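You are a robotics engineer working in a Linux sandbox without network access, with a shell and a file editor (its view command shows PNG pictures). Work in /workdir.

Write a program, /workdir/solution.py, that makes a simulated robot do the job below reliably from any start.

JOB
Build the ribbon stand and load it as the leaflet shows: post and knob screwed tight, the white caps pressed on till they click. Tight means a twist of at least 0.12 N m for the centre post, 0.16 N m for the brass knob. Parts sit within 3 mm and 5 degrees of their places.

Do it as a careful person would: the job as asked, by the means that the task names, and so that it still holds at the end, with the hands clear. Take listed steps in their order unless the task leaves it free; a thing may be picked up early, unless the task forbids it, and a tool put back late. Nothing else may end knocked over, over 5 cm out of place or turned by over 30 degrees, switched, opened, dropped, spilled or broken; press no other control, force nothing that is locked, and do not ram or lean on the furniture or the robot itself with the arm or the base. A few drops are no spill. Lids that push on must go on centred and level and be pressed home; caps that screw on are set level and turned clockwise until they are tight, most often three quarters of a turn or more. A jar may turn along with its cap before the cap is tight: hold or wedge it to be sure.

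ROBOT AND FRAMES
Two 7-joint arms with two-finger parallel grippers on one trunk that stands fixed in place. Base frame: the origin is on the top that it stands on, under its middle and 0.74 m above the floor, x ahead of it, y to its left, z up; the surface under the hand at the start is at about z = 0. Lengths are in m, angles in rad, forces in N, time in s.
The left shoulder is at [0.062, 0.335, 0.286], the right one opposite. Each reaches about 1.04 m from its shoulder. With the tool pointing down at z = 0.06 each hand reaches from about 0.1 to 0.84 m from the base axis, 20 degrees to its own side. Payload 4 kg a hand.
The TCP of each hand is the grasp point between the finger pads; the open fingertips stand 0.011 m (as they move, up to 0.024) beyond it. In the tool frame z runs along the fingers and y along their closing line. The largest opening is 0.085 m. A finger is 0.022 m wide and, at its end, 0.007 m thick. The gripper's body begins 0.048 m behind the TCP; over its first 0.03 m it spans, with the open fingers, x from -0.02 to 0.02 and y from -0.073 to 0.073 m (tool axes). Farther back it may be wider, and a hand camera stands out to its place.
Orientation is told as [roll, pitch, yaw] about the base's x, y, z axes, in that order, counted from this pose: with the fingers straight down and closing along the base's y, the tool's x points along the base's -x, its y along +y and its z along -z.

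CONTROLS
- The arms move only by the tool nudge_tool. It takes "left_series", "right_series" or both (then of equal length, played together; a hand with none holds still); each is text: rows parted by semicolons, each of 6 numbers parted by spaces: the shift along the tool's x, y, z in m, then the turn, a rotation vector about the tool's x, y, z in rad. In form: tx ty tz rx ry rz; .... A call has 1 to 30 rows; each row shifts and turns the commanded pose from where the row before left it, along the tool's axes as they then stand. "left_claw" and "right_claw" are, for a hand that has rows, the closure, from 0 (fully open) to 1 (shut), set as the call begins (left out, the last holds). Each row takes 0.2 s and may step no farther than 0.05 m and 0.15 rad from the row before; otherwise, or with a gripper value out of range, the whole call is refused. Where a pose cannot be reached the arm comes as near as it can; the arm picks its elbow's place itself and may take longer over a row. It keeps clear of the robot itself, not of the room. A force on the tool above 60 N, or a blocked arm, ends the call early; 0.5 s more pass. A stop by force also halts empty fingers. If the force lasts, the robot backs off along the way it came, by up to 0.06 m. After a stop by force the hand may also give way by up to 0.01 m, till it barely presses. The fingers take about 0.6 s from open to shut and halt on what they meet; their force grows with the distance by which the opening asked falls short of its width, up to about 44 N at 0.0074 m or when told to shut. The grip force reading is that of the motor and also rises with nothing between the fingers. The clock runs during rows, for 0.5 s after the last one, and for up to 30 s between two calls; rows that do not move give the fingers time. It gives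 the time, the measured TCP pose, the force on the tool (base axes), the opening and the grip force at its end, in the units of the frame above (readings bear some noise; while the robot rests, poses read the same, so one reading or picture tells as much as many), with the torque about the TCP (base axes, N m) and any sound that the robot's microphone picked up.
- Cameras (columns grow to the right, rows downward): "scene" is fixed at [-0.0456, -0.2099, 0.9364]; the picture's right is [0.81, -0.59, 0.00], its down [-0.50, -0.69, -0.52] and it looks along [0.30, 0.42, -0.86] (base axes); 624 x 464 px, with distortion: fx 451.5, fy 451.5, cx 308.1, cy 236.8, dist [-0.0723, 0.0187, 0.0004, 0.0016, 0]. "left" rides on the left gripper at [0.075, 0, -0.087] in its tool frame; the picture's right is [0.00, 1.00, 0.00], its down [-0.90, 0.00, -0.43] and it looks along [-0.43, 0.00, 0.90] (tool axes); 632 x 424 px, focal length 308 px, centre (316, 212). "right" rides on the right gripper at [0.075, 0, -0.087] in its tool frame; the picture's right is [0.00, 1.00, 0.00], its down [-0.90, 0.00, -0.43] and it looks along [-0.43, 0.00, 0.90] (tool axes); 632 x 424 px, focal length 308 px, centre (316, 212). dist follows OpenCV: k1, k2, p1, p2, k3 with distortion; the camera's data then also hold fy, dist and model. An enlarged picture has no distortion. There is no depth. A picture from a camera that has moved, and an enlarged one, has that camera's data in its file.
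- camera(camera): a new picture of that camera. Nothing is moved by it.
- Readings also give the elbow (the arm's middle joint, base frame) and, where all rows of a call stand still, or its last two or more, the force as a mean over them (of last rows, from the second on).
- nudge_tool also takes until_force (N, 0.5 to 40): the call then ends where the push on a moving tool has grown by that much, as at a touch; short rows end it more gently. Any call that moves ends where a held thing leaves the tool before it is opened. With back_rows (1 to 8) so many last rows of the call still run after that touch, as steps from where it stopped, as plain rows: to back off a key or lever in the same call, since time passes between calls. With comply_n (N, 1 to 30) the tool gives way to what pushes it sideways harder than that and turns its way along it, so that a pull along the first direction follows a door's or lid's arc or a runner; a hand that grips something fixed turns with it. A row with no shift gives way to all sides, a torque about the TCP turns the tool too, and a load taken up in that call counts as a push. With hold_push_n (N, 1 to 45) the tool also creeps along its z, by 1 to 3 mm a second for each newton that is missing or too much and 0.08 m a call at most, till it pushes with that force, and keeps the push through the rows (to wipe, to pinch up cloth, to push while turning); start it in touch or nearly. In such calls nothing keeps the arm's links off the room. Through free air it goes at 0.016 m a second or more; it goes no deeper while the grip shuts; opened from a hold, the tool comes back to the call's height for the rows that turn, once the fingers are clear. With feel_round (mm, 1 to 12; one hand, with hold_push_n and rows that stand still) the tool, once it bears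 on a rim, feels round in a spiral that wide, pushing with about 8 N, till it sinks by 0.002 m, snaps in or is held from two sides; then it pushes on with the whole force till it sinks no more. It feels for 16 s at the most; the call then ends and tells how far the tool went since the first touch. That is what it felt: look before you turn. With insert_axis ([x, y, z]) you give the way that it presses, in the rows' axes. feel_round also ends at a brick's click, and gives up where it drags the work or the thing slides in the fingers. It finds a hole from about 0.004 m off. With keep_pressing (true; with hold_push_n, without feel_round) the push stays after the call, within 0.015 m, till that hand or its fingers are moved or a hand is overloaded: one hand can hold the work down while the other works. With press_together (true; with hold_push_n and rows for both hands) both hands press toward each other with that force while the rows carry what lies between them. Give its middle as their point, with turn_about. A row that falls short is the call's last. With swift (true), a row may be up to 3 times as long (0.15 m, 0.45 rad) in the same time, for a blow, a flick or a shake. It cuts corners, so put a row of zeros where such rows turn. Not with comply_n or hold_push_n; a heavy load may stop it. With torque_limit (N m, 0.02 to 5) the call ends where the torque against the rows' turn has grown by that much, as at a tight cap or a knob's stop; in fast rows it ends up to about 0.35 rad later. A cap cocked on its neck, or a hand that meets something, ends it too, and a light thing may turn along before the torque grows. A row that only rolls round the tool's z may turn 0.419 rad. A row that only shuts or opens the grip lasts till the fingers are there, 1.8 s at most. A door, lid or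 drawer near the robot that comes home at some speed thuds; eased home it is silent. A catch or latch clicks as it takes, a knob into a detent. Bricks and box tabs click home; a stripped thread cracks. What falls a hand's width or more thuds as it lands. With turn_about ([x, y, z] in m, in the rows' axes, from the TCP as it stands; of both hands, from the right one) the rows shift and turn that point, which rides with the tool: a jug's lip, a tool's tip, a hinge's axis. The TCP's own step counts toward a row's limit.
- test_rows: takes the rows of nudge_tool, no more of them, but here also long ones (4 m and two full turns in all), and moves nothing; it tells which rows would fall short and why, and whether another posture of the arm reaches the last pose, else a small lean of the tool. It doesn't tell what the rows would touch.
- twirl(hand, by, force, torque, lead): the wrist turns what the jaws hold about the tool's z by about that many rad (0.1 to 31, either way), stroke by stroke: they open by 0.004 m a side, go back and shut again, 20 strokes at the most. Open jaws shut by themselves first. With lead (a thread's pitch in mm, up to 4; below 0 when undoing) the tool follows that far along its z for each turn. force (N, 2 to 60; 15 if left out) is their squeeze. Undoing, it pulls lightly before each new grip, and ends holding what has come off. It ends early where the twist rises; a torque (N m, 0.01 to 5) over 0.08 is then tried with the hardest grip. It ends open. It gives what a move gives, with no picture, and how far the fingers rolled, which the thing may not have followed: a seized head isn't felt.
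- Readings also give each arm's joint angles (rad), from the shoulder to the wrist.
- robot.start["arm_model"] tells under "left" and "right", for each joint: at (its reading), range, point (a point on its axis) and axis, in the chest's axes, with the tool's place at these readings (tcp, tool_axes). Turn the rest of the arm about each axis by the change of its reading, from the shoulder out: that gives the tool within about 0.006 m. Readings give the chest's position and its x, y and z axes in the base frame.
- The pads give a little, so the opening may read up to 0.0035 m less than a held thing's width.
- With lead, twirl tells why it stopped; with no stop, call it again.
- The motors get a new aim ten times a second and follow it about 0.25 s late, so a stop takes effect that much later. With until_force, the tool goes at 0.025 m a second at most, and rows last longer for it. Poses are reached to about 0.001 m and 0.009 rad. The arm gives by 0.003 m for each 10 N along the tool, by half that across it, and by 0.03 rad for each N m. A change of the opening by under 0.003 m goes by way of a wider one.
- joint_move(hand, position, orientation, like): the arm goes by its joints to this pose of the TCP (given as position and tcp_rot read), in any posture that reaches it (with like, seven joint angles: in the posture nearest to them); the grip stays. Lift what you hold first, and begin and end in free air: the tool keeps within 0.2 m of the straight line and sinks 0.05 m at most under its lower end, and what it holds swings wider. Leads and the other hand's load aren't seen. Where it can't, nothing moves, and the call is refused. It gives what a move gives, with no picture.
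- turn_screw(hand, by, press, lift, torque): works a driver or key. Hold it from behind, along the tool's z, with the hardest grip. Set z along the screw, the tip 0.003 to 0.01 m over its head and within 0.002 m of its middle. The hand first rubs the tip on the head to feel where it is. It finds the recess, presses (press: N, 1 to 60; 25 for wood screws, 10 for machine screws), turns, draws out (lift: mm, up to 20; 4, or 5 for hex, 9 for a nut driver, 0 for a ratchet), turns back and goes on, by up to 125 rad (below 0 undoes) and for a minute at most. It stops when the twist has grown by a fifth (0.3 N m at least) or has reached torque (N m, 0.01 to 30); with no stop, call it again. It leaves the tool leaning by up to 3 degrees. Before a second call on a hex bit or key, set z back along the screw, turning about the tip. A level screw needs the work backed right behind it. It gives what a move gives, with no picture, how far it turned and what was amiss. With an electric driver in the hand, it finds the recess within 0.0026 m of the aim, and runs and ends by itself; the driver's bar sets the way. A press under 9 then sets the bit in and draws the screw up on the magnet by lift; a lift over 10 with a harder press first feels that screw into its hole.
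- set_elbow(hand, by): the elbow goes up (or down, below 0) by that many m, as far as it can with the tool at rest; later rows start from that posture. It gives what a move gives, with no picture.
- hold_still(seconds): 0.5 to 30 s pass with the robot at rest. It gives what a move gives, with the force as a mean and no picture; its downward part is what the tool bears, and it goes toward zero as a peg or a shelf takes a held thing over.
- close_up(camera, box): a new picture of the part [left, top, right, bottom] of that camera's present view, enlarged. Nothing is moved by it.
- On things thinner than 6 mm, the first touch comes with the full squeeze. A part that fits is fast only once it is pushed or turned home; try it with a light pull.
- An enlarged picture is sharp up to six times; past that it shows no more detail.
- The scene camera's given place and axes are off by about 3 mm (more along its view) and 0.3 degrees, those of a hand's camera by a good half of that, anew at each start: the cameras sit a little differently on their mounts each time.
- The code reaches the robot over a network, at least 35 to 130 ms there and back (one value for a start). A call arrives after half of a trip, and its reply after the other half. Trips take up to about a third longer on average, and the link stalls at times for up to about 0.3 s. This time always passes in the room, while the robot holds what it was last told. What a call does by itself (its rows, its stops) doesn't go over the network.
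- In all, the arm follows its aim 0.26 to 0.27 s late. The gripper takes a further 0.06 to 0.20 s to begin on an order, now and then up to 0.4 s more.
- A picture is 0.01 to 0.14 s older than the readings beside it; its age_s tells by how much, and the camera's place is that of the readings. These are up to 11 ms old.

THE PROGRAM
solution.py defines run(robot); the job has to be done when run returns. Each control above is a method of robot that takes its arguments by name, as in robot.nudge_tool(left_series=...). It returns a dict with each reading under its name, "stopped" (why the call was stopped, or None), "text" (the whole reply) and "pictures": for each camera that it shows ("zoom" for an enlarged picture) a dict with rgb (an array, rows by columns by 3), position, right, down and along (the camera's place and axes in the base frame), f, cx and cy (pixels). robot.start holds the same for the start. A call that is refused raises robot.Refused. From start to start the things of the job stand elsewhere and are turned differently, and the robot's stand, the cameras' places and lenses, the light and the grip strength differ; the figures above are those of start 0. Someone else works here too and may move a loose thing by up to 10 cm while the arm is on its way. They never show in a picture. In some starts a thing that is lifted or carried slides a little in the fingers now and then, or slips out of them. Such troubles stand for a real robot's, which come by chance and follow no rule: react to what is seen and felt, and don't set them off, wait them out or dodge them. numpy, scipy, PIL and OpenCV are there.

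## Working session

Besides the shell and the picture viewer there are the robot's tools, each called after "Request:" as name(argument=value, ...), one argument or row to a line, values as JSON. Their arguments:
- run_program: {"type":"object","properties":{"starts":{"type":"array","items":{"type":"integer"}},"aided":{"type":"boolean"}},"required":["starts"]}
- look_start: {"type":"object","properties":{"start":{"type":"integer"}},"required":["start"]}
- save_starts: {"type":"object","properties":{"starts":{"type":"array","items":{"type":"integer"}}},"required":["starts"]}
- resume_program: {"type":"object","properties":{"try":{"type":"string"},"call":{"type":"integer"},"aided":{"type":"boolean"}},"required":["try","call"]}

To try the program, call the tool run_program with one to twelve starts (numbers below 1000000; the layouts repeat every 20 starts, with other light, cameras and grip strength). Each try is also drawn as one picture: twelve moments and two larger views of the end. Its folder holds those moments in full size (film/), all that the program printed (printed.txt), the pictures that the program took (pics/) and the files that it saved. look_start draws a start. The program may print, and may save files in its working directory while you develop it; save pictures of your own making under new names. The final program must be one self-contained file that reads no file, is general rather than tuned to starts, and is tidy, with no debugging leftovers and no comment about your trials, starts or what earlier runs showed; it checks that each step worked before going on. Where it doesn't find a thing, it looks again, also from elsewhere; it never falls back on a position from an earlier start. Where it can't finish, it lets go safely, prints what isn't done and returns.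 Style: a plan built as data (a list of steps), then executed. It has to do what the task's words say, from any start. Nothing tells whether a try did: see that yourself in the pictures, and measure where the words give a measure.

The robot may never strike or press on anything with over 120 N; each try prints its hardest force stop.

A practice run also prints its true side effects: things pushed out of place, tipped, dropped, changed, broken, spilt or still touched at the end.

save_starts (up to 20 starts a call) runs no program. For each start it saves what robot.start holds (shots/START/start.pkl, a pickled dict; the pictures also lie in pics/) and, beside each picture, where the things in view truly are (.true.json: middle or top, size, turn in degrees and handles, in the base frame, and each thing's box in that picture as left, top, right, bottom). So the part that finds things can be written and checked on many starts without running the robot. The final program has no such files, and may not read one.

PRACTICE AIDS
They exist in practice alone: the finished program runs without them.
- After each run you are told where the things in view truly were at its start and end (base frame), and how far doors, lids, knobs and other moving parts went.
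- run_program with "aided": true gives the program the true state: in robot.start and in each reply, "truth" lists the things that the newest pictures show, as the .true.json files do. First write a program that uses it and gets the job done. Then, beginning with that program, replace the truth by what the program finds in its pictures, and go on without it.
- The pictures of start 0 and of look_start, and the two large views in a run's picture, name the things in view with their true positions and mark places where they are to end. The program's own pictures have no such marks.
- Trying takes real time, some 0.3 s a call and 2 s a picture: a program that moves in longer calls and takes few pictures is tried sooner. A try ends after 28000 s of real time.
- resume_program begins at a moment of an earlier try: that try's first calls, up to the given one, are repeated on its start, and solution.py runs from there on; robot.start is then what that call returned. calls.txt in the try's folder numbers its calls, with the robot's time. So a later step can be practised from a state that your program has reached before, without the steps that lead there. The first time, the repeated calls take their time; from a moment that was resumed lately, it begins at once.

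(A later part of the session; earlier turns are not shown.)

```bash
cd /workdir && cat src/30* src/40*; cat dev/wrap.py dev/build.sh
```

```text
# ---------------------------------------------------------------- pictures

@dataclass
class Lens:
    """What has been learnt about one camera: its colour cast and how it sits on its mount."""
    grey: np.ndarray
    error: Pose = ORIGIN

    def balance(self, pictures):
        """Takes the table, the commonest light and pale thing in view, as neutral grey."""
        colours = np.concatenate([p.rgb[p.clear > 0][::17] for p in pictures]).astype(np.float32)
        for paleness in (0.75, 0.92):
            balanced = colours / self.grey
            pale = colours[balanced.min(1) > paleness * balanced.max(1)]
            self.grey = np.median(pale[pale.sum(1) > 0.8 * np.median(pale.sum(1))], axis=0)


def sample(image, pixels):
    """The image's values at a table of pixel positions; 0 outside it."""
    return cv2.remap(image, np.clip(pixels, -9, 9999).astype(np.float32), None, cv2.INTER_LINEAR)


def edge_field(balanced):
    """The edges of an image as vectors of doubled angle and of length up to 1."""
    smooth = cv2.GaussianBlur(np.log(balanced + 0.3, dtype=np.float32), (0, 0), 1.)
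    gx, gy = (cv2.Sobel(smooth, -1, *order, scale=1 / 8) for order in ((1, 0), (0, 1)))
    field = np.dstack([(gx * gx - gy * gy).sum(2), (2 * gx * gy).sum(2)])
    return field / (cv2.dilate(np.linalg.norm(field, axis=2), np.ones((5, 5)))[..., None] + 0.012 ** 2)


def edge_across(field, nx, ny):
    """How clearly, up to 1, an edge runs across the direction (nx, ny)."""
    return np.clip(field[..., 0] * (nx * nx - ny * ny) + field[..., 1] * 2 * nx * ny, -1, 1)


class Picture:
    def __init__(self, data, lens, fingers):
        self.rgb, self.lens, self.f = np.asarray(data['rgb'], np.uint8), lens, data['f']
        self.centre = np.array([data['cx'], data['cy']]) - 0.5
        axes = np.array([data['right'], data['down'], data['along']]).T
        self.given = Pose(np.array(data['position'], float), Rotation.from_matrix(axes).as_matrix())
        self.clear = np.ones(self.rgb.shape[:2], np.uint8)
        for corners in fingers:
            self.hide(corners)

    def hide(self, corners):
        cv2.fillConvexPoly(self.clear, cv2.convexHull(self.pixels(corners).astype(np.int32)), 0)

    @property
    def camera(self):
        return self.given.carrying(self.lens.error)

    def pixels(self, points):
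        seen = self.camera.local(points)
        return self.centre + self.f * seen[..., :2] / np.maximum(seen[..., 2:], 0.002)

    def scale(self, point):
        """Pixels per metre at that point."""
        return self.f / max(self.camera.local(point)[2], 0.02)

    def shows(self, point):
        return bool(sample(self.clear, self.pixels(point)[None, None]).item())

    @cached_property
    def edge_levels(self):
        """The edge field, from fine to coarse."""
        levels = [edge_field(self.rgb / self.lens.grey) * self.clear[..., None]]
        while len(levels) < 6:
            levels.append(cv2.pyrDown(levels[-1]) * (1.4 if len(levels) == 1 else 1.8))
        return levels

    def edge_strength(self, pixels, normals, level=0):
        return edge_across(sample(self.edge_levels[level], pixels / 2 ** level), *normals.T)


class Outline:
    """The edges that a shape at some pose would leave in a picture."""

    def __init__(self, shape, pose, picture):
        points, spans = shape.edges(pose.local(picture.camera.p))
        pixels = picture.pixels(pose.world(points))
        along = picture.pixels(pose.world(points + spans / 2)) - pixels
        keep = sample(picture.clear, pixels[None])[0] > 0
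        self.picture, self.pose, self.scale = picture, pose, picture.scale(pose.p)
        self.points, self.pixels = points, pixels
        self.normals = unit(along[:, ::-1] * [1, -1])
        self.lengths = keep * 2 * np.linalg.norm(along, axis=1) / self.scale

    def support(self, shifts, blur):
        """For each shift of the shape, by how many metres found edges outweigh missing ones."""
        level = int(np.clip(np.round(np.log2(blur * self.scale * 1.5)), 0, 5))
        pixels = self.picture.pixels(self.pose.world(self.points) + shifts[:, None])
        return (self.picture.edge_strength(pixels, self.normals, level) - 0.25) @ self.lengths

    def nearest_edges(self, reach):
        """For each point, where along its normal the best edge within reach lies, and how clear it is."""
        reach = max(reach * self.scale, 2.)
        steps = np.arange(-np.ceil(reach) - 2, np.ceil(reach) + 2.1, 0.5)[:, None]
        strength = self.picture.edge_strength(self.pixels + steps[..., None] * self.normals, self.normals).clip(0)
        best = (strength * np.exp(-(steps / reach) ** 2)).argmax(0)
        offset = steps[best, 0]
        for _ in range(2):
            peak = strength * (np.abs(steps - offset) < 1.8) + 1e-9
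            offset = (peak * steps).sum(0) / peak.sum(0)
        clearness = strength[best, np.arange(len(best))] * (self.lengths > 0)
        return (self.pixels * self.normals).sum(1) + offset, clearness

    def misfit(self, pose, found, clearness):
        """How far, in metres, the edges of the shape at this pose lie from those found."""
        across = (self.picture.pixels(pose.world(self.points)) * self.normals).sum(1)
        return (across - found) * clearness / self.scale


class Fit(NamedTuple):
    pose: Pose
    support: float      # grows with the length of edge that was found
    share: float        # the share of the expected edges that was found


def judged(shape, pose, pictures):
    outlines = [Outline(shape, pose, picture) for picture in pictures]
    support = sum(outline.support(np.zeros((1, 3)), 0.0003)[0] for outline in outlines)
    return Fit(pose, support, 0.25 + support / (sum(outline.lengths.sum() for outline in outlines) + 0.005))


def refined(shape, start, pictures, slack, reach=0.002, axes=np.eye(3)):
    """Draws a shape onto the nearest edges; slack is the shift and turn it may need, along these axes."""
    def moved(x):
        return Pose(start.p + axes @ (x * slack)[:3], turn(axes @ (x * slack)[3:]) @ start.R)

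    x = np.zeros(6)
    for reach in np.geomspace(reach, 0.0005, 6):
        outlines = [Outline(shape, moved(x), picture) for picture in pictures]
        edges = [outline.nearest_edges(reach) for outline in outlines]
        misfit, *probes = (np.concatenate([o.misfit(pose, *e) for o, e in zip(outlines, edges)])
                           for pose in map(moved, [x, *(x + 0.01 * np.eye(6))]))
        slope, step = (np.array(probes) - misfit) / 0.01, np.zeros(6)
        for _ in range(4):
            weighted = slope / ((misfit + step @ slope) ** 2 + (reach / 2) ** 2)
            step = -np.linalg.solve(weighted @ slope.T + 4 * np.eye(6), weighted @ misfit + 4 * x)
        x = x + step
    return judged(shape, moved(x), pictures)


def grid(step, x=0., y=0., z=0.):
    """Shifts out to these distances along each axis."""
    return np.array(list(product(*(step * np.arange(-round(e / step), round(e / step) + 1) for e in (x, y, z)))))


def best_fit(shape, guesses, pictures, shifts, blur, slack, axes=np.eye(3), keep=4):
    """Tries every guessed pose at every shift and refines the most promising few."""
    rough = []
    for guess in guesses:
        support = sum(Outline(shape, guess, picture).support(shifts, blur) for picture in pictures)
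        rough.append((support.max(), guess.shifted(shifts[support.argmax()])))
    rough.sort(key=lambda entry: -entry[0])
    fits = [refined(shape, pose, pictures, slack, 2 * blur, axes) for _, pose in rough[:keep]]
    return max(fits, key=lambda fit: fit.support)


def likeness(balanced, colour):
    """From 0 to 1, how well each pixel of a balanced image matches a named colour."""
    hue, saturation = COLOURS[colour]
    h, s, v = cv2.split(cv2.cvtColor(balanced.astype(np.float32), cv2.COLOR_RGB2HSV))
    off = np.radians(h - hue)
    miss = (((s * np.cos(off) - saturation) / (0.05 + 0.22 * saturation)) ** 2
            + (s * np.sin(off) / (0.05 + 0.08 * saturation)) ** 2)
    return (v > 0.25) / (1 + miss ** 3)


class TopView:
    """A picture redrawn as a map of the level plane at some height."""
    STEP = 0.0015

    def __init__(self, picture, z=0.02):
        eye = picture.camera.p
        span = 1.1 * (eye[2] - z)
        steps = np.arange(-span, span, self.STEP)
        self.eye = eye
        self.places = np.dstack([*np.meshgrid(eye[0] + steps, eye[1] + steps), np.full((len(steps),) * 2, z)])
        pixels = picture.pixels(self.places)
        self.valid = (sample(picture.clear, pixels) > 0) & (apart(self.places, eye) < span)
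        self.colours = (sample(picture.rgb, pixels) / picture.lens.grey).astype(np.float32)

    def mean(self, image, radius):
        return cv2.blur(image.astype(np.float32), (2 * round(radius / self.STEP) + 1,) * 2)

    def enclosed(self, radius):
        """From 0 to 1, how fully edges surround each place at about this distance."""
        field = edge_field(self.colours) * (self.mean(self.valid, 0.005) > 0.99)[..., None]
        near, far = 0.8 * radius / self.STEP, round(1.45 * radius / self.STEP)
        total = 0
        for out in toward(np.arange(12) * np.pi / 6)[:, :2]:
            spoke = cv2.line(np.zeros((2 * far + 1,) * 2, np.uint8),
                             *(np.round(far + r * out).astype(int).tolist() for r in (near, far)), 1)
            total += np.log(cv2.dilate(edge_across(field, *out.tolist()), spoke).clip(0.1))
        return np.exp(total / 12)

    def blobs(self, colour, radius):
        """(strength, place) of the patches of this colour and about this size."""
        mask = likeness(self.colours, colour) * self.valid
        if colour == 'white':       # the table has the same colour, so only edges tell
            strength = 0.5 * self.mean(mask, 0.5 * radius) * self.enclosed(radius)
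        else:
            strength = self.mean(mask, 0.8 * radius) - self.mean(mask, 2 * radius)
        strength = cv2.GaussianBlur(strength, (0, 0), 0.2 * radius / self.STEP)
        peaks = (strength > 0.12) & (strength == cv2.dilate(strength, np.ones((15, 15))))
        return list(zip(strength[peaks], self.places[peaks]))


# ---------------------------------------------------------------- what is in the way

class Block(NamedTuple):
    """An obstacle: a rounded rectangle that rises from the table up to top, leaning back by slope."""
    x: float
    y: float
    top: float
    radius: float
    heading: float = 0.
    half_x: float = 0.
    half_y: float = 0.
    slope: float = 0.


def distances(points, blocks):
    """From each point (rows) to each block (columns); below 0 inside it."""
    x, y, top, radius, heading, half_x, half_y, slope = np.asarray(blocks, np.float32).T
    px, py, pz = np.atleast_2d(points).astype(np.float32).T[..., None]
    cos, sin = np.cos(heading), np.sin(heading)
    u = np.abs((px - x) * cos + (py - y) * sin - slope * pz) - half_x
    v = np.abs((py - y) * cos - (px - x) * sin) - half_y

    def outside(a, b):
        return np.sqrt(np.maximum(a, 0) ** 2 + np.maximum(b, 0) ** 2) + np.minimum(np.maximum(a, b), 0)

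    return outside(outside(u, v) - radius, pz - top)


def gaps(pose, balls, blocks):
    """How far a hand at this pose stays from each block."""
    result = distances(pose.world([0, 0, -0.12]), blocks)[0] - 0.27
    near = result < 0.04
    result[near] = (distances(pose.world(balls[:, :3]), blocks[near]) - balls[:, 3:]).min(0)
    return result


def crowding(pose, balls, blocks):
    """A cost for being near things; infinite where the hand would touch one."""
    gap = gaps(pose, balls, blocks)
    return np.inf if gap.min() < 0.001 else (np.clip(1 - gap / 0.02, 0, 1) ** 3).sum()


def in_sight(eye, point, blocks):
    return distances(point + np.linspace(0.04, 1, 40)[:, None] * (eye - point), blocks).min() > 0


def floor_under(point, blocks):
    """The height of the highest block that is below this point."""
    over = distances(at_height(point, -0.01), blocks)[0] < 0
    return blocks[over & (blocks[:, 2] < point[2]), 2].max(initial=0.)


def half_height(shape, axis):
    """How far a part with this axis reaches below its middle."""
    return (shape.radii * np.hypot(*axis[:2]) - shape.levels * axis[2]).max()


@dataclass(eq=False)
class Part:
    name: str
    kind: Kind
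    colour: str
    pose: Pose = None       # of its middle, with z from foot to top; None while it is not found
    last_seen: np.ndarray = None
    mounted: bool = False
    spoilt: tuple = ()      # poses of the hand in grasps that failed
    setbacks: int = 0

    @property
    def shape(self):
        return self.kind.shape

    @property
    def is_long(self):
        return self.shape in (POST, PEG)

    @property
    def is_roll(self):
        return self.shape in (SPOOL, TAPE, BOBBIN)

    def ends(self, pose):
        return pose.world(np.outer([-0.5, 0.5], UP * self.shape.height))

    def block(self):
        axis = self.pose.R[:, 2]
        return Block(*self.pose.p[:2], self.pose.p[2] + half_height(self.shape, -axis), self.shape.radius,
                     heading_of(axis), max(0., np.hypot(*axis[:2]) * (self.shape.height - self.shape.radius) / 2))

    def blocks(self):
        if self.shape is not PLATE:
            return [self.block()]
        arms = [self.pose.R @ SEATS[ring] / 2 for ring in RING_HEADINGS]
        return [Block(*(self.pose.p + arm)[:2], self.block().top, 0.015, heading_of(arm), 0.028) for arm in arms]

    def balls(self, held):
        """Its bulk, for keeping it clear of things while it is carried."""
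        levels = np.linspace(-0.5, 0.5, 2 + int(self.shape.height / 0.03)) * self.shape.height
        points = held.world(np.concatenate([circle(self.shape.radius, UP * z)[::2] for z in levels]))
        return np.c_[points, np.zeros(len(points))]



# ======================= DEV WRAPPER (not part of the solution) =======================
import time as _t, pickle as _pk, os as _os, traceback as _tb, sys as _sys
cv2.setNumThreads(1)
np.set_printoptions(precision=4,suppress=True,linewidth=200)
_LOG=open('log.txt','w'); _S={'clock':0,'n':0,'k':0,'depth':0,'job':None,'t0':_t.time()}
def _log(*a): _LOG.write('%4d %6.1f '%(_S['n'],_S['clock'])+' '.join(str(x) for x in a)+'\n'); _LOG.flush()
_print=print
def print(*a): _log('PRINT',*a); str(a[0]).startswith('Setback') or _print(*[str(x)[:100] for x in a])
def _ps(p):
    if p is None: return 'None'
    return '%s ax%s'%(p.p.round(4),p.R[:,2].round(3))
def rotvec_of(m): return Rotation.from_matrix(m).as_rotvec()
Pose.lean=property(lambda s:np.arctan2(s.R[2,0],-s.R[2,2]))
def _hp(p): return 'None' if p is None else '%s h%.2f l%.2f'%(p.p.round(4),wrapped(p.heading),p.lean)
def _pic(p): return dict(rgb=cv2.imencode('.jpg',p.rgb,[cv2.IMWRITE_JPEG_QUALITY,97,cv2.IMWRITE_JPEG_SAMPLING_FACTOR,cv2.IMWRITE_JPEG_SAMPLING_FACTOR_444])[1],f=p.f,centre=p.centre,given=tuple(p.given),error=tuple(p.lens.error),grey=p.lens.grey,clear=cv2.imencode('.png',p.clear)[1])
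def _shape(s): return [k for k,v in globals().items() if v is s][0]
def _true(p):
    T=[np.array(t['centre'])-p for t in _S.get('truth') or [] if 'centre' in t]; d=min(T,key=np.linalg.norm,default=None)
    return '' if d is None or np.linalg.norm(d)>0.02 else 'true-fit %s'%(d*1000).round(1)
def _wrapfit(name):
    f=globals()[name]
    def g(shape,start,pictures,*a,**k):
        _S['depth']+=1
        try: r=f(shape,start,pictures,*a,**k)
        finally: _S['depth']-=1
        fr=_sys._getframe(1); who=fr.f_code.co_name
        if _S['depth']==0 and not who.startswith('find_'):
            who+='<'+fr.f_back.f_code.co_name
            g0=start[0] if isinstance(start,list) else start; _S['k']+=1
            _log('  fit',_S['k'],who,_shape(shape),_ps(r.pose),'share %.2f sup %.3f'%(r.share,r.support),'d',((r.pose.p-g0.p)*1000).round(1),_true(r.pose.p))
            arm=_S['job'].arm
            _FITS.append(dict(k=_S['k'],who=who,shape=_shape(shape),guess=tuple(g0),pose=tuple(r.pose),share=r.share,pics=[_pic(p) for p in pictures],tool=tuple(arm.pose),width=arm.width,step=_S.get('step'),truth=_S.get('truth')))
        return r
    globals()[name]=g
_FITS=[]
for _n in ('best_fit','refined'): _wrapfit(_n)
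def _wrap(cls,name,after=None,before=None):
    f=getattr(cls,name)
    def g(self,*a,**k):
        if before: _log(before(self,*a,**k))
        r=f(self,*a,**k)
        if after: _log(after(self,r,*a,**k))
        return r
    setattr(cls,name,g)
def _state(a): return '%s %s q3 %.1f q7 %.1f'%(a.side[0],_hp(a.pose),*a.reading('joint angles')[[2,6]])
_LAST=99
class _Done(BaseException): pass
def _step(s,step):
  _S['step']=tuple(step); _save(s)
  if sum(p.mounted for p in s.scene.parts)>=_LAST: raise _Done()
  return '=== %s  cpu %.0f real %.0f'%(tuple(step),_t.process_time(),_t.time()-_S['t0'])
_STATES={}
def _save(j):
    _STATES[_S['n']]=dict(step=_S.get('step'),base=tuple(j.scene.base),mat=tuple(j.scene.mat),fixed=[tuple(b) for b in j.scene.fixed],clutter=[tuple(b) for b in j.scene.clutter],parts=[(None if p.pose is None else tuple(p.pose),p.mounted) for p in j.scene.parts],lens=[(a.lens.grey,tuple(a.lens.error)) for a in j.arms],arm=j.arm.side)
_wrap(Job,'carry_out',before=_step)
_wrap(Job,'survey',lambda s,r:'\n'.join('   %s %s'%(p.name,_ps(p.pose)) for p in s.scene.parts)+'\n   blocks %d'%len(s.scene.clutter))
_wrap(Job,'calibrate',lambda s,r:'calib %s %s %s base %s yaw %.4f'%(s.arm.side,s.arm.lens.error.p*1000,rotvec_of(s.arm.lens.error.R)*1000,s.scene.base.p,heading_of(s.scene.base.R[:,0])))
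_wrap(Job,'choose_grasp',lambda s,r,*a:'PRINT no grasp' if r is None else ' grasp %s cost %.2f %s held %s slant %.2f put %s'%(r.arm.side,r.cost,_hp(r.pose),r.held.p,slant_of(r.held),r.put_down))
_wrap(Job,'check_grip',lambda s,r,*a:' held now %s'%_ps(s.arm.held),lambda s,*a:' held was %s w %.4f'%(_ps(s.arm.held),s.arm.reading('gripper_width')))
_wrap(Job,'travel',lambda s,r,g,*a,**k:'    travel %s err %s'%(_state(s.arm),((s.arm.pose.p-g.p)*1000).round(1)))
_wrap(Arm,'settle',lambda s,r,g,point=(0,0,0),**k:'    settle err %s rot %s'%(((s.pose.world(point)-g.world(point))*1000).round(1),(rotvec_of(s.pose.R@g.R.T)*1000).round()))
_wrap(Arm,'lower',lambda s,r,*a,**k:'   lower %s -> %s %s F%s foot %s'%(np.round(a,4),r,s.pose.p,s.reading('contact_force'),None if s.part is None else _S['job'].foot()))
0 and _wrap(Arm,'swing_to',lambda s,r,g,*a:'    swing %s err %s'%(_state(s),((s.pose.p-g.p)*1000).round(1)))
_wrap(Job,'inspect',lambda s,r,*a:'   inspect -> %s clarity %.2f'%(_ps(r[0]),r[1]))
_wrap(Arm,'set_fingers',lambda s,r,w:'    fingers %.3f -> %.4f %s N F%s %s'%(w,s.reading('gripper_width'),s.reading('grip_force'),s.reading('contact_force'),s.pose.p))
_init=Job.__init__
def _jinit(s,r): _init(s,r); _S['job']=s
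Job.__init__=_jinit
class _Robot:
    def __init__(s,r): s._r=r; s.start=r.start; s.Refused=r.Refused
    def __getattr__(s,name):
        def f(**k):
            _S['n']+=1
            r=getattr(s._r,name)(**k)
            if 'clock' in r: _S['clock']=r['clock']
            for _a in ('left','right'):
                _q=r.get(_a+'_joint angles')
                if _q is not None and abs(_q[2])>1.1 and _S['n']>20: _log('TWIST',_a,np.round(_q,2))
            if r.get('heard'): _log('HEARD',r['heard'])
            if r.get('stopped') and not ('until_force' in k and 'force on the tool changed' in r['stopped']): _log('STOPPED',name,r['stopped'])
            if name=='twirl': _log('TWIRL',k,r.get('fingers rolled'),r.get('strokes'),r[k['hand']+'_position'],r[k['hand']+'_tcp_rot'])
            if r.get('truth'): _S['truth']=r['truth']
            return r
        return f
def _restore(j):
    st=_pk.load(open(_RESUME[0]+'/states.pkl','rb'))[_RESUME[1]]; _S['n']=_RESUME[1]
    j.scene.base,j.scene.mat=Pose(*st['base']),Pose(*st['mat']); j.scene.fixed=[Block(*b) for b in st['fixed']]; j.scene.clutter=[Block(*b) for b in st['clutter']]
    for p,(pose,m) in zip(j.scene.parts,st['parts']): p.pose,p.mounted=(None if pose is None else Pose(*pose)),m
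    for a,(g,e) in zip(j.arms,st['lens']): a.lens.grey,a.lens.error=g,Pose(*e)
    j.arm=getattr(j,st['arm']); j.middle=j.scene.base.p[1]; del PLAN[:sum(p.mounted for p in j.scene.parts)]
_run=run
_RESUME=None
def run(robot):
    if _RESUME: Job.survey=_restore; Job.take_stock=lambda s:None
    try: _run(_Robot(robot))
    except _Done: pass
    except BaseException: _log(_tb.format_exc()); _print(_tb.format_exc()[-200:])
    finally:
        import resource; _log('END cpu %.0f real %.0f mem %d'%(_t.process_time(),_t.time()-_S['t0'],resource.getrusage(0).ru_maxrss//1024))
        _pk.dump(_FITS,open('fits.pkl','wb')); _pk.dump(_STATES,open('states.pkl','wb'))
#!/bin/bash
# build.sh [final] [extra python line]
cd /workdir
if [ "$1" = final ]; then cat src/*.py > solution.py; else cat src/*.py dev/wrap.py > solution.py; [ -n "$1" ] && echo "$1" >> solution.py; fi
python -c "compile(open('/workdir/solution.py').read(),'s','exec')" && wc -l solution.py
```

```bash
cd /workdir && ls runs | tail -12; for r in runs/027* runs/028* runs/029*; do echo == $r; head -c 3500 $r/printed.txt; done; cat dev/ed.py; cat dev/fin.py
```

```text
025_start32
026_start21
026_start24
026_start25
026_start29
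026_start33
026_start34
026_start36
026_start47
027_start25
028_start25
029_start25
== runs/027_start25
  0.0 hand 8.8 Mz -0.017 w 0.0328 g 0 [('post', -76.0)]
  0.0 hand 8.8 Mz -0.003 w 0.0216 g 31 [('post', -76.0)]
  1.0 hand 8.3 Mz 0.143 w 0.0216 g 31 [('post', -76.0)]
  1.0 hand 7.4 Mz 0.120 w 0.0216 g 31 [('post', -77.0)]
  1.0 hand 6.4 Mz 0.180 w 0.0216 g 31 [('post', -77.0)]
  1.0 hand 5.4 Mz 0.157 w 0.0216 g 31 [('post', -78.0)]
  1.0 hand 4.2 Mz 0.160 w 0.0216 g 30 [('post', -79.0)]
  1.0 hand 3.4 Mz 0.163 w 0.0216 g 31 [('post', -80.0)]
 -1.0 hand 3.6 Mz -0.167 w 0.0216 g 31 [('post', -80.0)]
 -1.0 hand 4.6 Mz -0.197 w 0.0216 g 30 [('post', -79.0)]
 -1.0 hand 5.8 Mz -0.197 w 0.0216 g 31 [('post', -78.0)]
 -1.0 hand 6.8 Mz -0.137 w 0.0216 g 31 [('post', -77.0)]
 -1.0 hand 7.7 Mz -0.153 w 0.0216 g 31 [('post', -76.0)]
 -1.0 hand 8.7 Mz -0.177 w 0.0216 g 31 [('post', -75.0)]
 -1.0 hand 9.7 Mz -0.163 w 0.0216 g 31 [('post', -74.0)]
 -1.0 hand 10.9 Mz -0.113 w 0.0216 g 31 [('post', -73.0)]
 -1.0 hand 11.8 Mz -0.130 w 0.0216 g 31 [('post', -72.0)]
 -1.0 hand 12.8 Mz -0.097 w 0.0216 g 31 [('post', -72.0)]
 -3.0 hand 15.7 Mz -0.097 w 0.0216 g 31 [('post', -69.0)]
 -3.0 hand 18.7 Mz -0.087 w 0.0216 g 31 [('post', -66.0)]
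 -3.0 hand 21.9 Mz -0.043 w 0.0216 g 31 [('post', -63.0)]
 -3.0 hand 24.7 Mz -0.070 w 0.0216 g 30 [('post', -60.0)]
 -3.0 hand 28.1 Mz -0.040 w 0.0216 g 31 [('post', -56.0)]
 -3.0 hand 31.1 Mz -0.010 w 0.0216 g 31 [('post', -53.0)]
 -3.0 hand 33.9 Mz -0.020 w 0.0216 g 30 [('post', -51.0)]
 -3.0 hand 36.8 Mz 0.007 w 0.0216 g 30 [('post', -48.0)]
  3.0 hand 34.1 Mz -0.027 w 0.0216 g 31 [('post', -50.0)]
  3.0 hand 31.0 Mz 0.020 w 0.0216 g 31 [('post', -53.0)]
  3.0 hand 28.0 Mz -0.003 w 0.0216 g 30 [('post', -56.0)]
  3.0 hand 25.3 Mz -0.003 w 0.0216 g 31 [('post', -59.0)]
  3.0 hand 22.1 Mz 0.047 w 0.0216 g 30 [('post', -62.0)]
  3.0 hand 19.2 Mz 0.047 w 0.0216 g 31 [('post', -65.0)]
  3.0 hand 16.0 Mz 0.050 w 0.0216 g 31 [('post', -68.0)]
  3.0 hand 13.2 Mz 0.143 w 0.0216 g 31 [('post', -71.0)]
  1.0 hand 12.3 Mz 0.093 w 0.0216 g 31 [('post', -71.0)]
  1.0 hand 11.3 Mz 0.083 w 0.0216 g 31 [('post', -72.0)]
  1.0 hand 10.3 Mz 0.110 w 0.0216 g 31 [('post', -73.0)]
  1.0 hand 9.3 Mz 0.097 w 0.0216 g 31 [('post', -74.0)]
  1.0 hand 8.3 Mz 0.127 w 0.0216 g 31 [('post', -75.0)]
  1.0 hand 7.3 Mz 0.103 w 0.0216 g 31 [('post', -75.0)]
== runs/028_start25
  0.0 hand 143.1 Mz -0.010 w 0.0447 g 0 [('late', -90.0), ('post', -83.0), ('knob', -171.0)]
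  0.0 hand 143.1 Mz 0.023 w 0.0294 g 31 [('late', -90.0), ('post', -83.0), ('knob', -171.0)]
  1.0 hand 142.0 Mz 0.113 w 0.0294 g 30 [('late', -90.0), ('post', -83.0), ('knob', -172.0)]
  1.0 hand 141.2 Mz 0.117 w 0.0294 g 31 [('late', -90.0), ('post', -83.0), ('knob', -173.0)]
  1.0 hand 140.1 Mz 0.133 w 0.0294 g 31 [('late', -90.0), ('post', -83.0), ('knob', -173.0)]
  1.0 hand 139.2 Mz 0.130 w 0.0294 g 30 [('late', -91.0), ('post', -83.0), ('knob', -174.0)]
 -1.0 hand 139.7 Mz -0.027 w 0.0294 g 31 [('late', -90.0), ('post', -83.0), ('knob', -174.0)]
 -1.0 hand 140.8 Mz -0.053 w 0.0294 g 31 [('late', -90.0), ('post', -83.0), ('knob', -173.0)]
 -1.0 hand 141.8 Mz -0.047 w 0.0294 g 31 [('late', -90.0), ('post', -83.0), ('knob', -173.0)]
 -1.0 hand 143.0 Mz -0.010 w 0.0294 g 31 [('late', -90.0), ('post', -83.0), ('knob', -173.0)]
 -3.0 hand 145.7 Mz -0.017 w 0.0294 g 30 [('late', -90.0), ('post', -83.0), ('knob', -173.0)]
 -3.0 hand 148.7 Mz -0.043 w 0.0294 g 31 [('late', -90.0), ('post', -83.0), ('knob', -172.0)]
 -3.0 hand 151.6 Mz -0.050 w 0.0294 g 31 [('late', -89.0), ('post', -81.0), ('knob', -170.0)]
  3.0 hand 149.0 Mz 0.110 w 0.0294 g 30 [('late', -90.0), ('post', -83.0), ('knob', -172.0)]
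  3.0 hand 146.1 Mz 0.110 w 0.0294 g 31 [('late', -90.0), ('post', -83.0), ('knob', -173.0)]
  3.0 hand 143.0 Mz 0.103 w 0.0294 g 31 [('late', -90.0), ('post', -83.0), ('knob', -173.0)]
  2.0 hand 140.9 Mz 0.140 w 0.0294 g 31 [('late', -91.0), ('post', -83.0), ('knob', -174.0)]
  2.0 hand 139.1 Mz 0.133 w 0.0294 g 31 [('late', -91.0), ('post', -83.0), ('knob', -174.0)]
  2.0 hand 136.9 Mz 0.133 w 0.0294 g 30 [('late', -91.0), ('post', -83.0), ('knob', -175.0)]
  2.0 hand 135.0 Mz 0.133 w 0.0294 g 30 [('late', -91.0), ('post', -83.0), ('knob', -176.0)]
  2.0 hand 132.9 Mz 0.130 w 0.0300 g 31 [('late', -91.0), ('post', -83.0), ('knob', -176.0)]
  2.0 hand 131.2 Mz 0.143 w 0.0300 g 31 [('late', -91.0), ('post', -83.0), ('knob', -176.0)]
  2.0 hand 128.9 Mz 0.090 w 0.0300 g 31 [('late', -91.0), ('post', -83.0), ('knob', -176.0)]
  2.0 hand 127.2 Mz 0.117 w 0.0300 g 30 [('late', -91.0), ('post', -83.0), ('knob', -177.0)]
  2.0 hand 124.8 Mz 0.083 w 0.0295 g 31 [('late', -91.0), ('post', -83.0), ('knob', -177.0)]
  2.0 hand 122.9 Mz 0.063 w 0.0295 g 31 [('late', -91.0), ('post', -83.0)]
== runs/029_start25
  0.0 hand 143.1 z 0.1537 w 0.0447 g 0 q7 -1.12 [-0.03, 0.0, -0.02] [0.6, 0.1, 0.3] [-90, -83, -171] None 
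-90.0 hand -127.0 z 0.1544 w 0.0447 g 0 q7 -0.20 [0.01, -0.01, -0.02] [0.2, -0.6, 0.0] [-90, -83, -171] None 
  0.0 hand -127.0 z 0.1544 w 0.0294 g 31 q7 -0.20 [-0.01, -0.01, -0.03] [2.3, -0.4, -0.4] [-90, -83, -171] None 
  1.0 hand -128.1 z 0.1544 w 0.0294 g 31 q7 -0.22 [0.11, 0.11, 0.07] [2.3, -1.4, -0.5] [-90, -83, -172] None 
  1.0 hand -129.0 z 0.1543 w 0.0294 g 31 q7 -0.22 [0.15, 0.1, 0.11] [1.4, -1.7, -0.6] [-90, -83, -172] None 
  1.0 hand -130.0 z 0.1542 w 0.0294 g 31 q7 -0.24 [0.18, 0.14, 0.14] [0.6, -0.2, -0.8] [-90, -83, -172] None 
 -1.0 hand -129.4 z 0.1542 w 0.0294 g 31 q7 -0.23 [-0.18, -0.14, -0.07] [-0.3, -0.3, 0.4] [-90, -83, -171] None 
 -1.0 hand -128.4 z 0.1542 w 0.0294 g 31 q7 -0.21 [-0.2, -0.1, -0.05] [-0.5, -0.2, -0.5] [-90, -82, -170] None 
 -1.0 hand -127.4 z 0.1542 w 0.0294 g 31 q7 -0.20 [-0.17, -0.1, -0.05] [-0.1, 0.0, 0.9] [-89, -81, -169] None 
 -3.0 hand -124.4 z 0.1542 w 0.0294 g 31 q7 -0.16 [-0.16, -0.06, -0.03] [-0.1, -0.8, 0.4] [-86, -79, -167] None 
 -3.0 hand -121.3 z 0.1542 w 0.0294 g 31 q7 -0.11 [-0.2, -0.15, -0.1] [-0.7, 0.3, -0.4] [-85, -78, -163] None 
  3.0 hand -124.0 z 0.1541 w 0.0294 g 30 q7 -0.15 [0.16, 0.09, 0.11] [2.1, -1.5, 0.2] [-87, -79, -165] None 
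  3.0 hand -126.9 z 0.1541 w 0.0294 g 30 q7 -0.19 [0.17, 0.09, 0.08] [0.5, -0.3, 0.3] [-89, -82, -168] None 
-10.0 hand -126.3 z 0.1541 w 0.0294 g 31 q7 -0.18 [0.17, 0.11, 0.1] [-0.2, 0.0, -0.4] [-88, -81, -167] stopped in row 3 (right hand): the torque grew by  
 10.0 hand -129.4 z 0.1540 w 0.0294 g 31 q7 -0.23 [-0.07, -0.06, -0.04] [0.5, 0.0, -0.2] [-90, -83, -169] stopped in row 4 (right hand): the torque grew by  
 10.0 hand -129.9 z 0.1540 w 0.0294 g 31 q7 -0.24 [-0.12, -0.1, -0.02] [-1.0, -0.4, 0.6] [-90, -83, -169] stopped in row 3 (right hand): the torque grew by  
 20.0 hand -149.4 z 0.1536 w 0.0294 g 31 q7 -0.52 [0.25, 0.14, 0.09] [-1.3, -2.7, 0.3] [-90, -83, -173] None 
 40.0 hand 170.5 z 0.1534 w 0.0300 g 31 q7 -1.12 [0.19, 0.12, 0.1] [-1.1, 0.0, 0.2] [-90, -83, -175] None 
-20.0 hand -169.8 z 0.1535 w 0.0296 g 31 q7 -0.82 [-0.21, -0.1, -0.08] [1.0, 1.8, -0.1] [-85, -78, -169] None 
twirl 0.21 hand -177.6 z 0.1534 w 0.0448 g 0 q7 -0.94 [0.03, 0.03, 0.01] [-0.4, 0.5, 0.0] [-89, -82, -173] the twist at the wrist rose to the torque asked fo 0.017
twirl 0.26 hand 177.3 z 0.1532 w 0.0448 g 0 q7 -1.01 [0.03, 0.01, -0.01] [-0.4, -0.5, -0.3] [-90, -83, -174] the twist at the wrist rose to the torque asked fo 0.017
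twirl 0.30 hand 173.7 z 0.1530 w 0.0448 g 0 q7 -1.07 [0.01, -0.01, 0.01] [0.2, 0.2, -0.5] [-90, -83, -175] the twist at the wrist rose to the torque asked fo 0.017
def sub(f,a,b,n=1):
    import glob
    f=glob.glob('/workdir/src/%s*'%f)[0] if f[0].isdigit() else f
    s=open(f).read(); assert s.count(a)==n,(f,a,s.count(a)); open(f,'w').write(s.replace(a,b))
def func(f,name,new):
    """replace def/class-method 'name' (up to the next def/comment/class at same or lower indent)"""
    import glob,re
    f=glob.glob('/workdir/src/%s*'%f)[0]; L=open(f).read().split('\n')
    idx=[i for i,l in enumerate(L) if re.match(r'\s*(def|class) %s\b'%name,l)]; assert len(idx)==1,(name,idx)
    i=idx[0]; ind=len(L[i])-len(L[i].lstrip()); j=i+1
    while j<len(L) and (not L[j].strip() or len(L[j])-len(L[j].lstrip())>ind): j+=1
    k=j
    while not L[k-1].strip(): k-=1
    L[i:(k if new else j)]=new.strip('\n').split('\n') if new else []
    open(f,'w').write('\n'.join(L))
import sys
exec(open('/workdir/dev/vis.py').read())
n=int(sys.argv[1])
for d in sorted(glob.glob('/workdir/runs/%03d_*'%n)):
    s=d.split('start')[1]; F=fits(n,s); b=scene_of(n,s).base.p; b=np.round(b/0.005)*0.005
    print('##',s); last=None
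    for k,f in F.items():
        if f['step'] and f['step'][2] in('plate','knob','cap') and f['truth']:
            out=[]
            for t in f['truth']:
                if 'centre' not in t: continue
                c=np.array(t['centre'])-b
                if np.hypot(*c[:2])<0.08 and c[2]>0.03:
                    if 'plate' in t['name']: out.append('plate %s yaw %s'%((c[:2]*1000).round(),t['yaw']))
                    if 'peg' in t['name'] or 'cap' in t['name']:
                        r=min(SEATS,key=lambda r:apart(SEATS[r],c)); out.append('%s-%s %s t%s'%(t['name'][-3:],r[0],((c-SEATS[r])[:2]*1000).round(1),t['tilt']))
            out=' '.join(sorted(out)).replace('  ',' ')
            if out!=last and 'inspect' in f['who'] and 'plate' in out: print(k,f['step'][2],out); last=out
```

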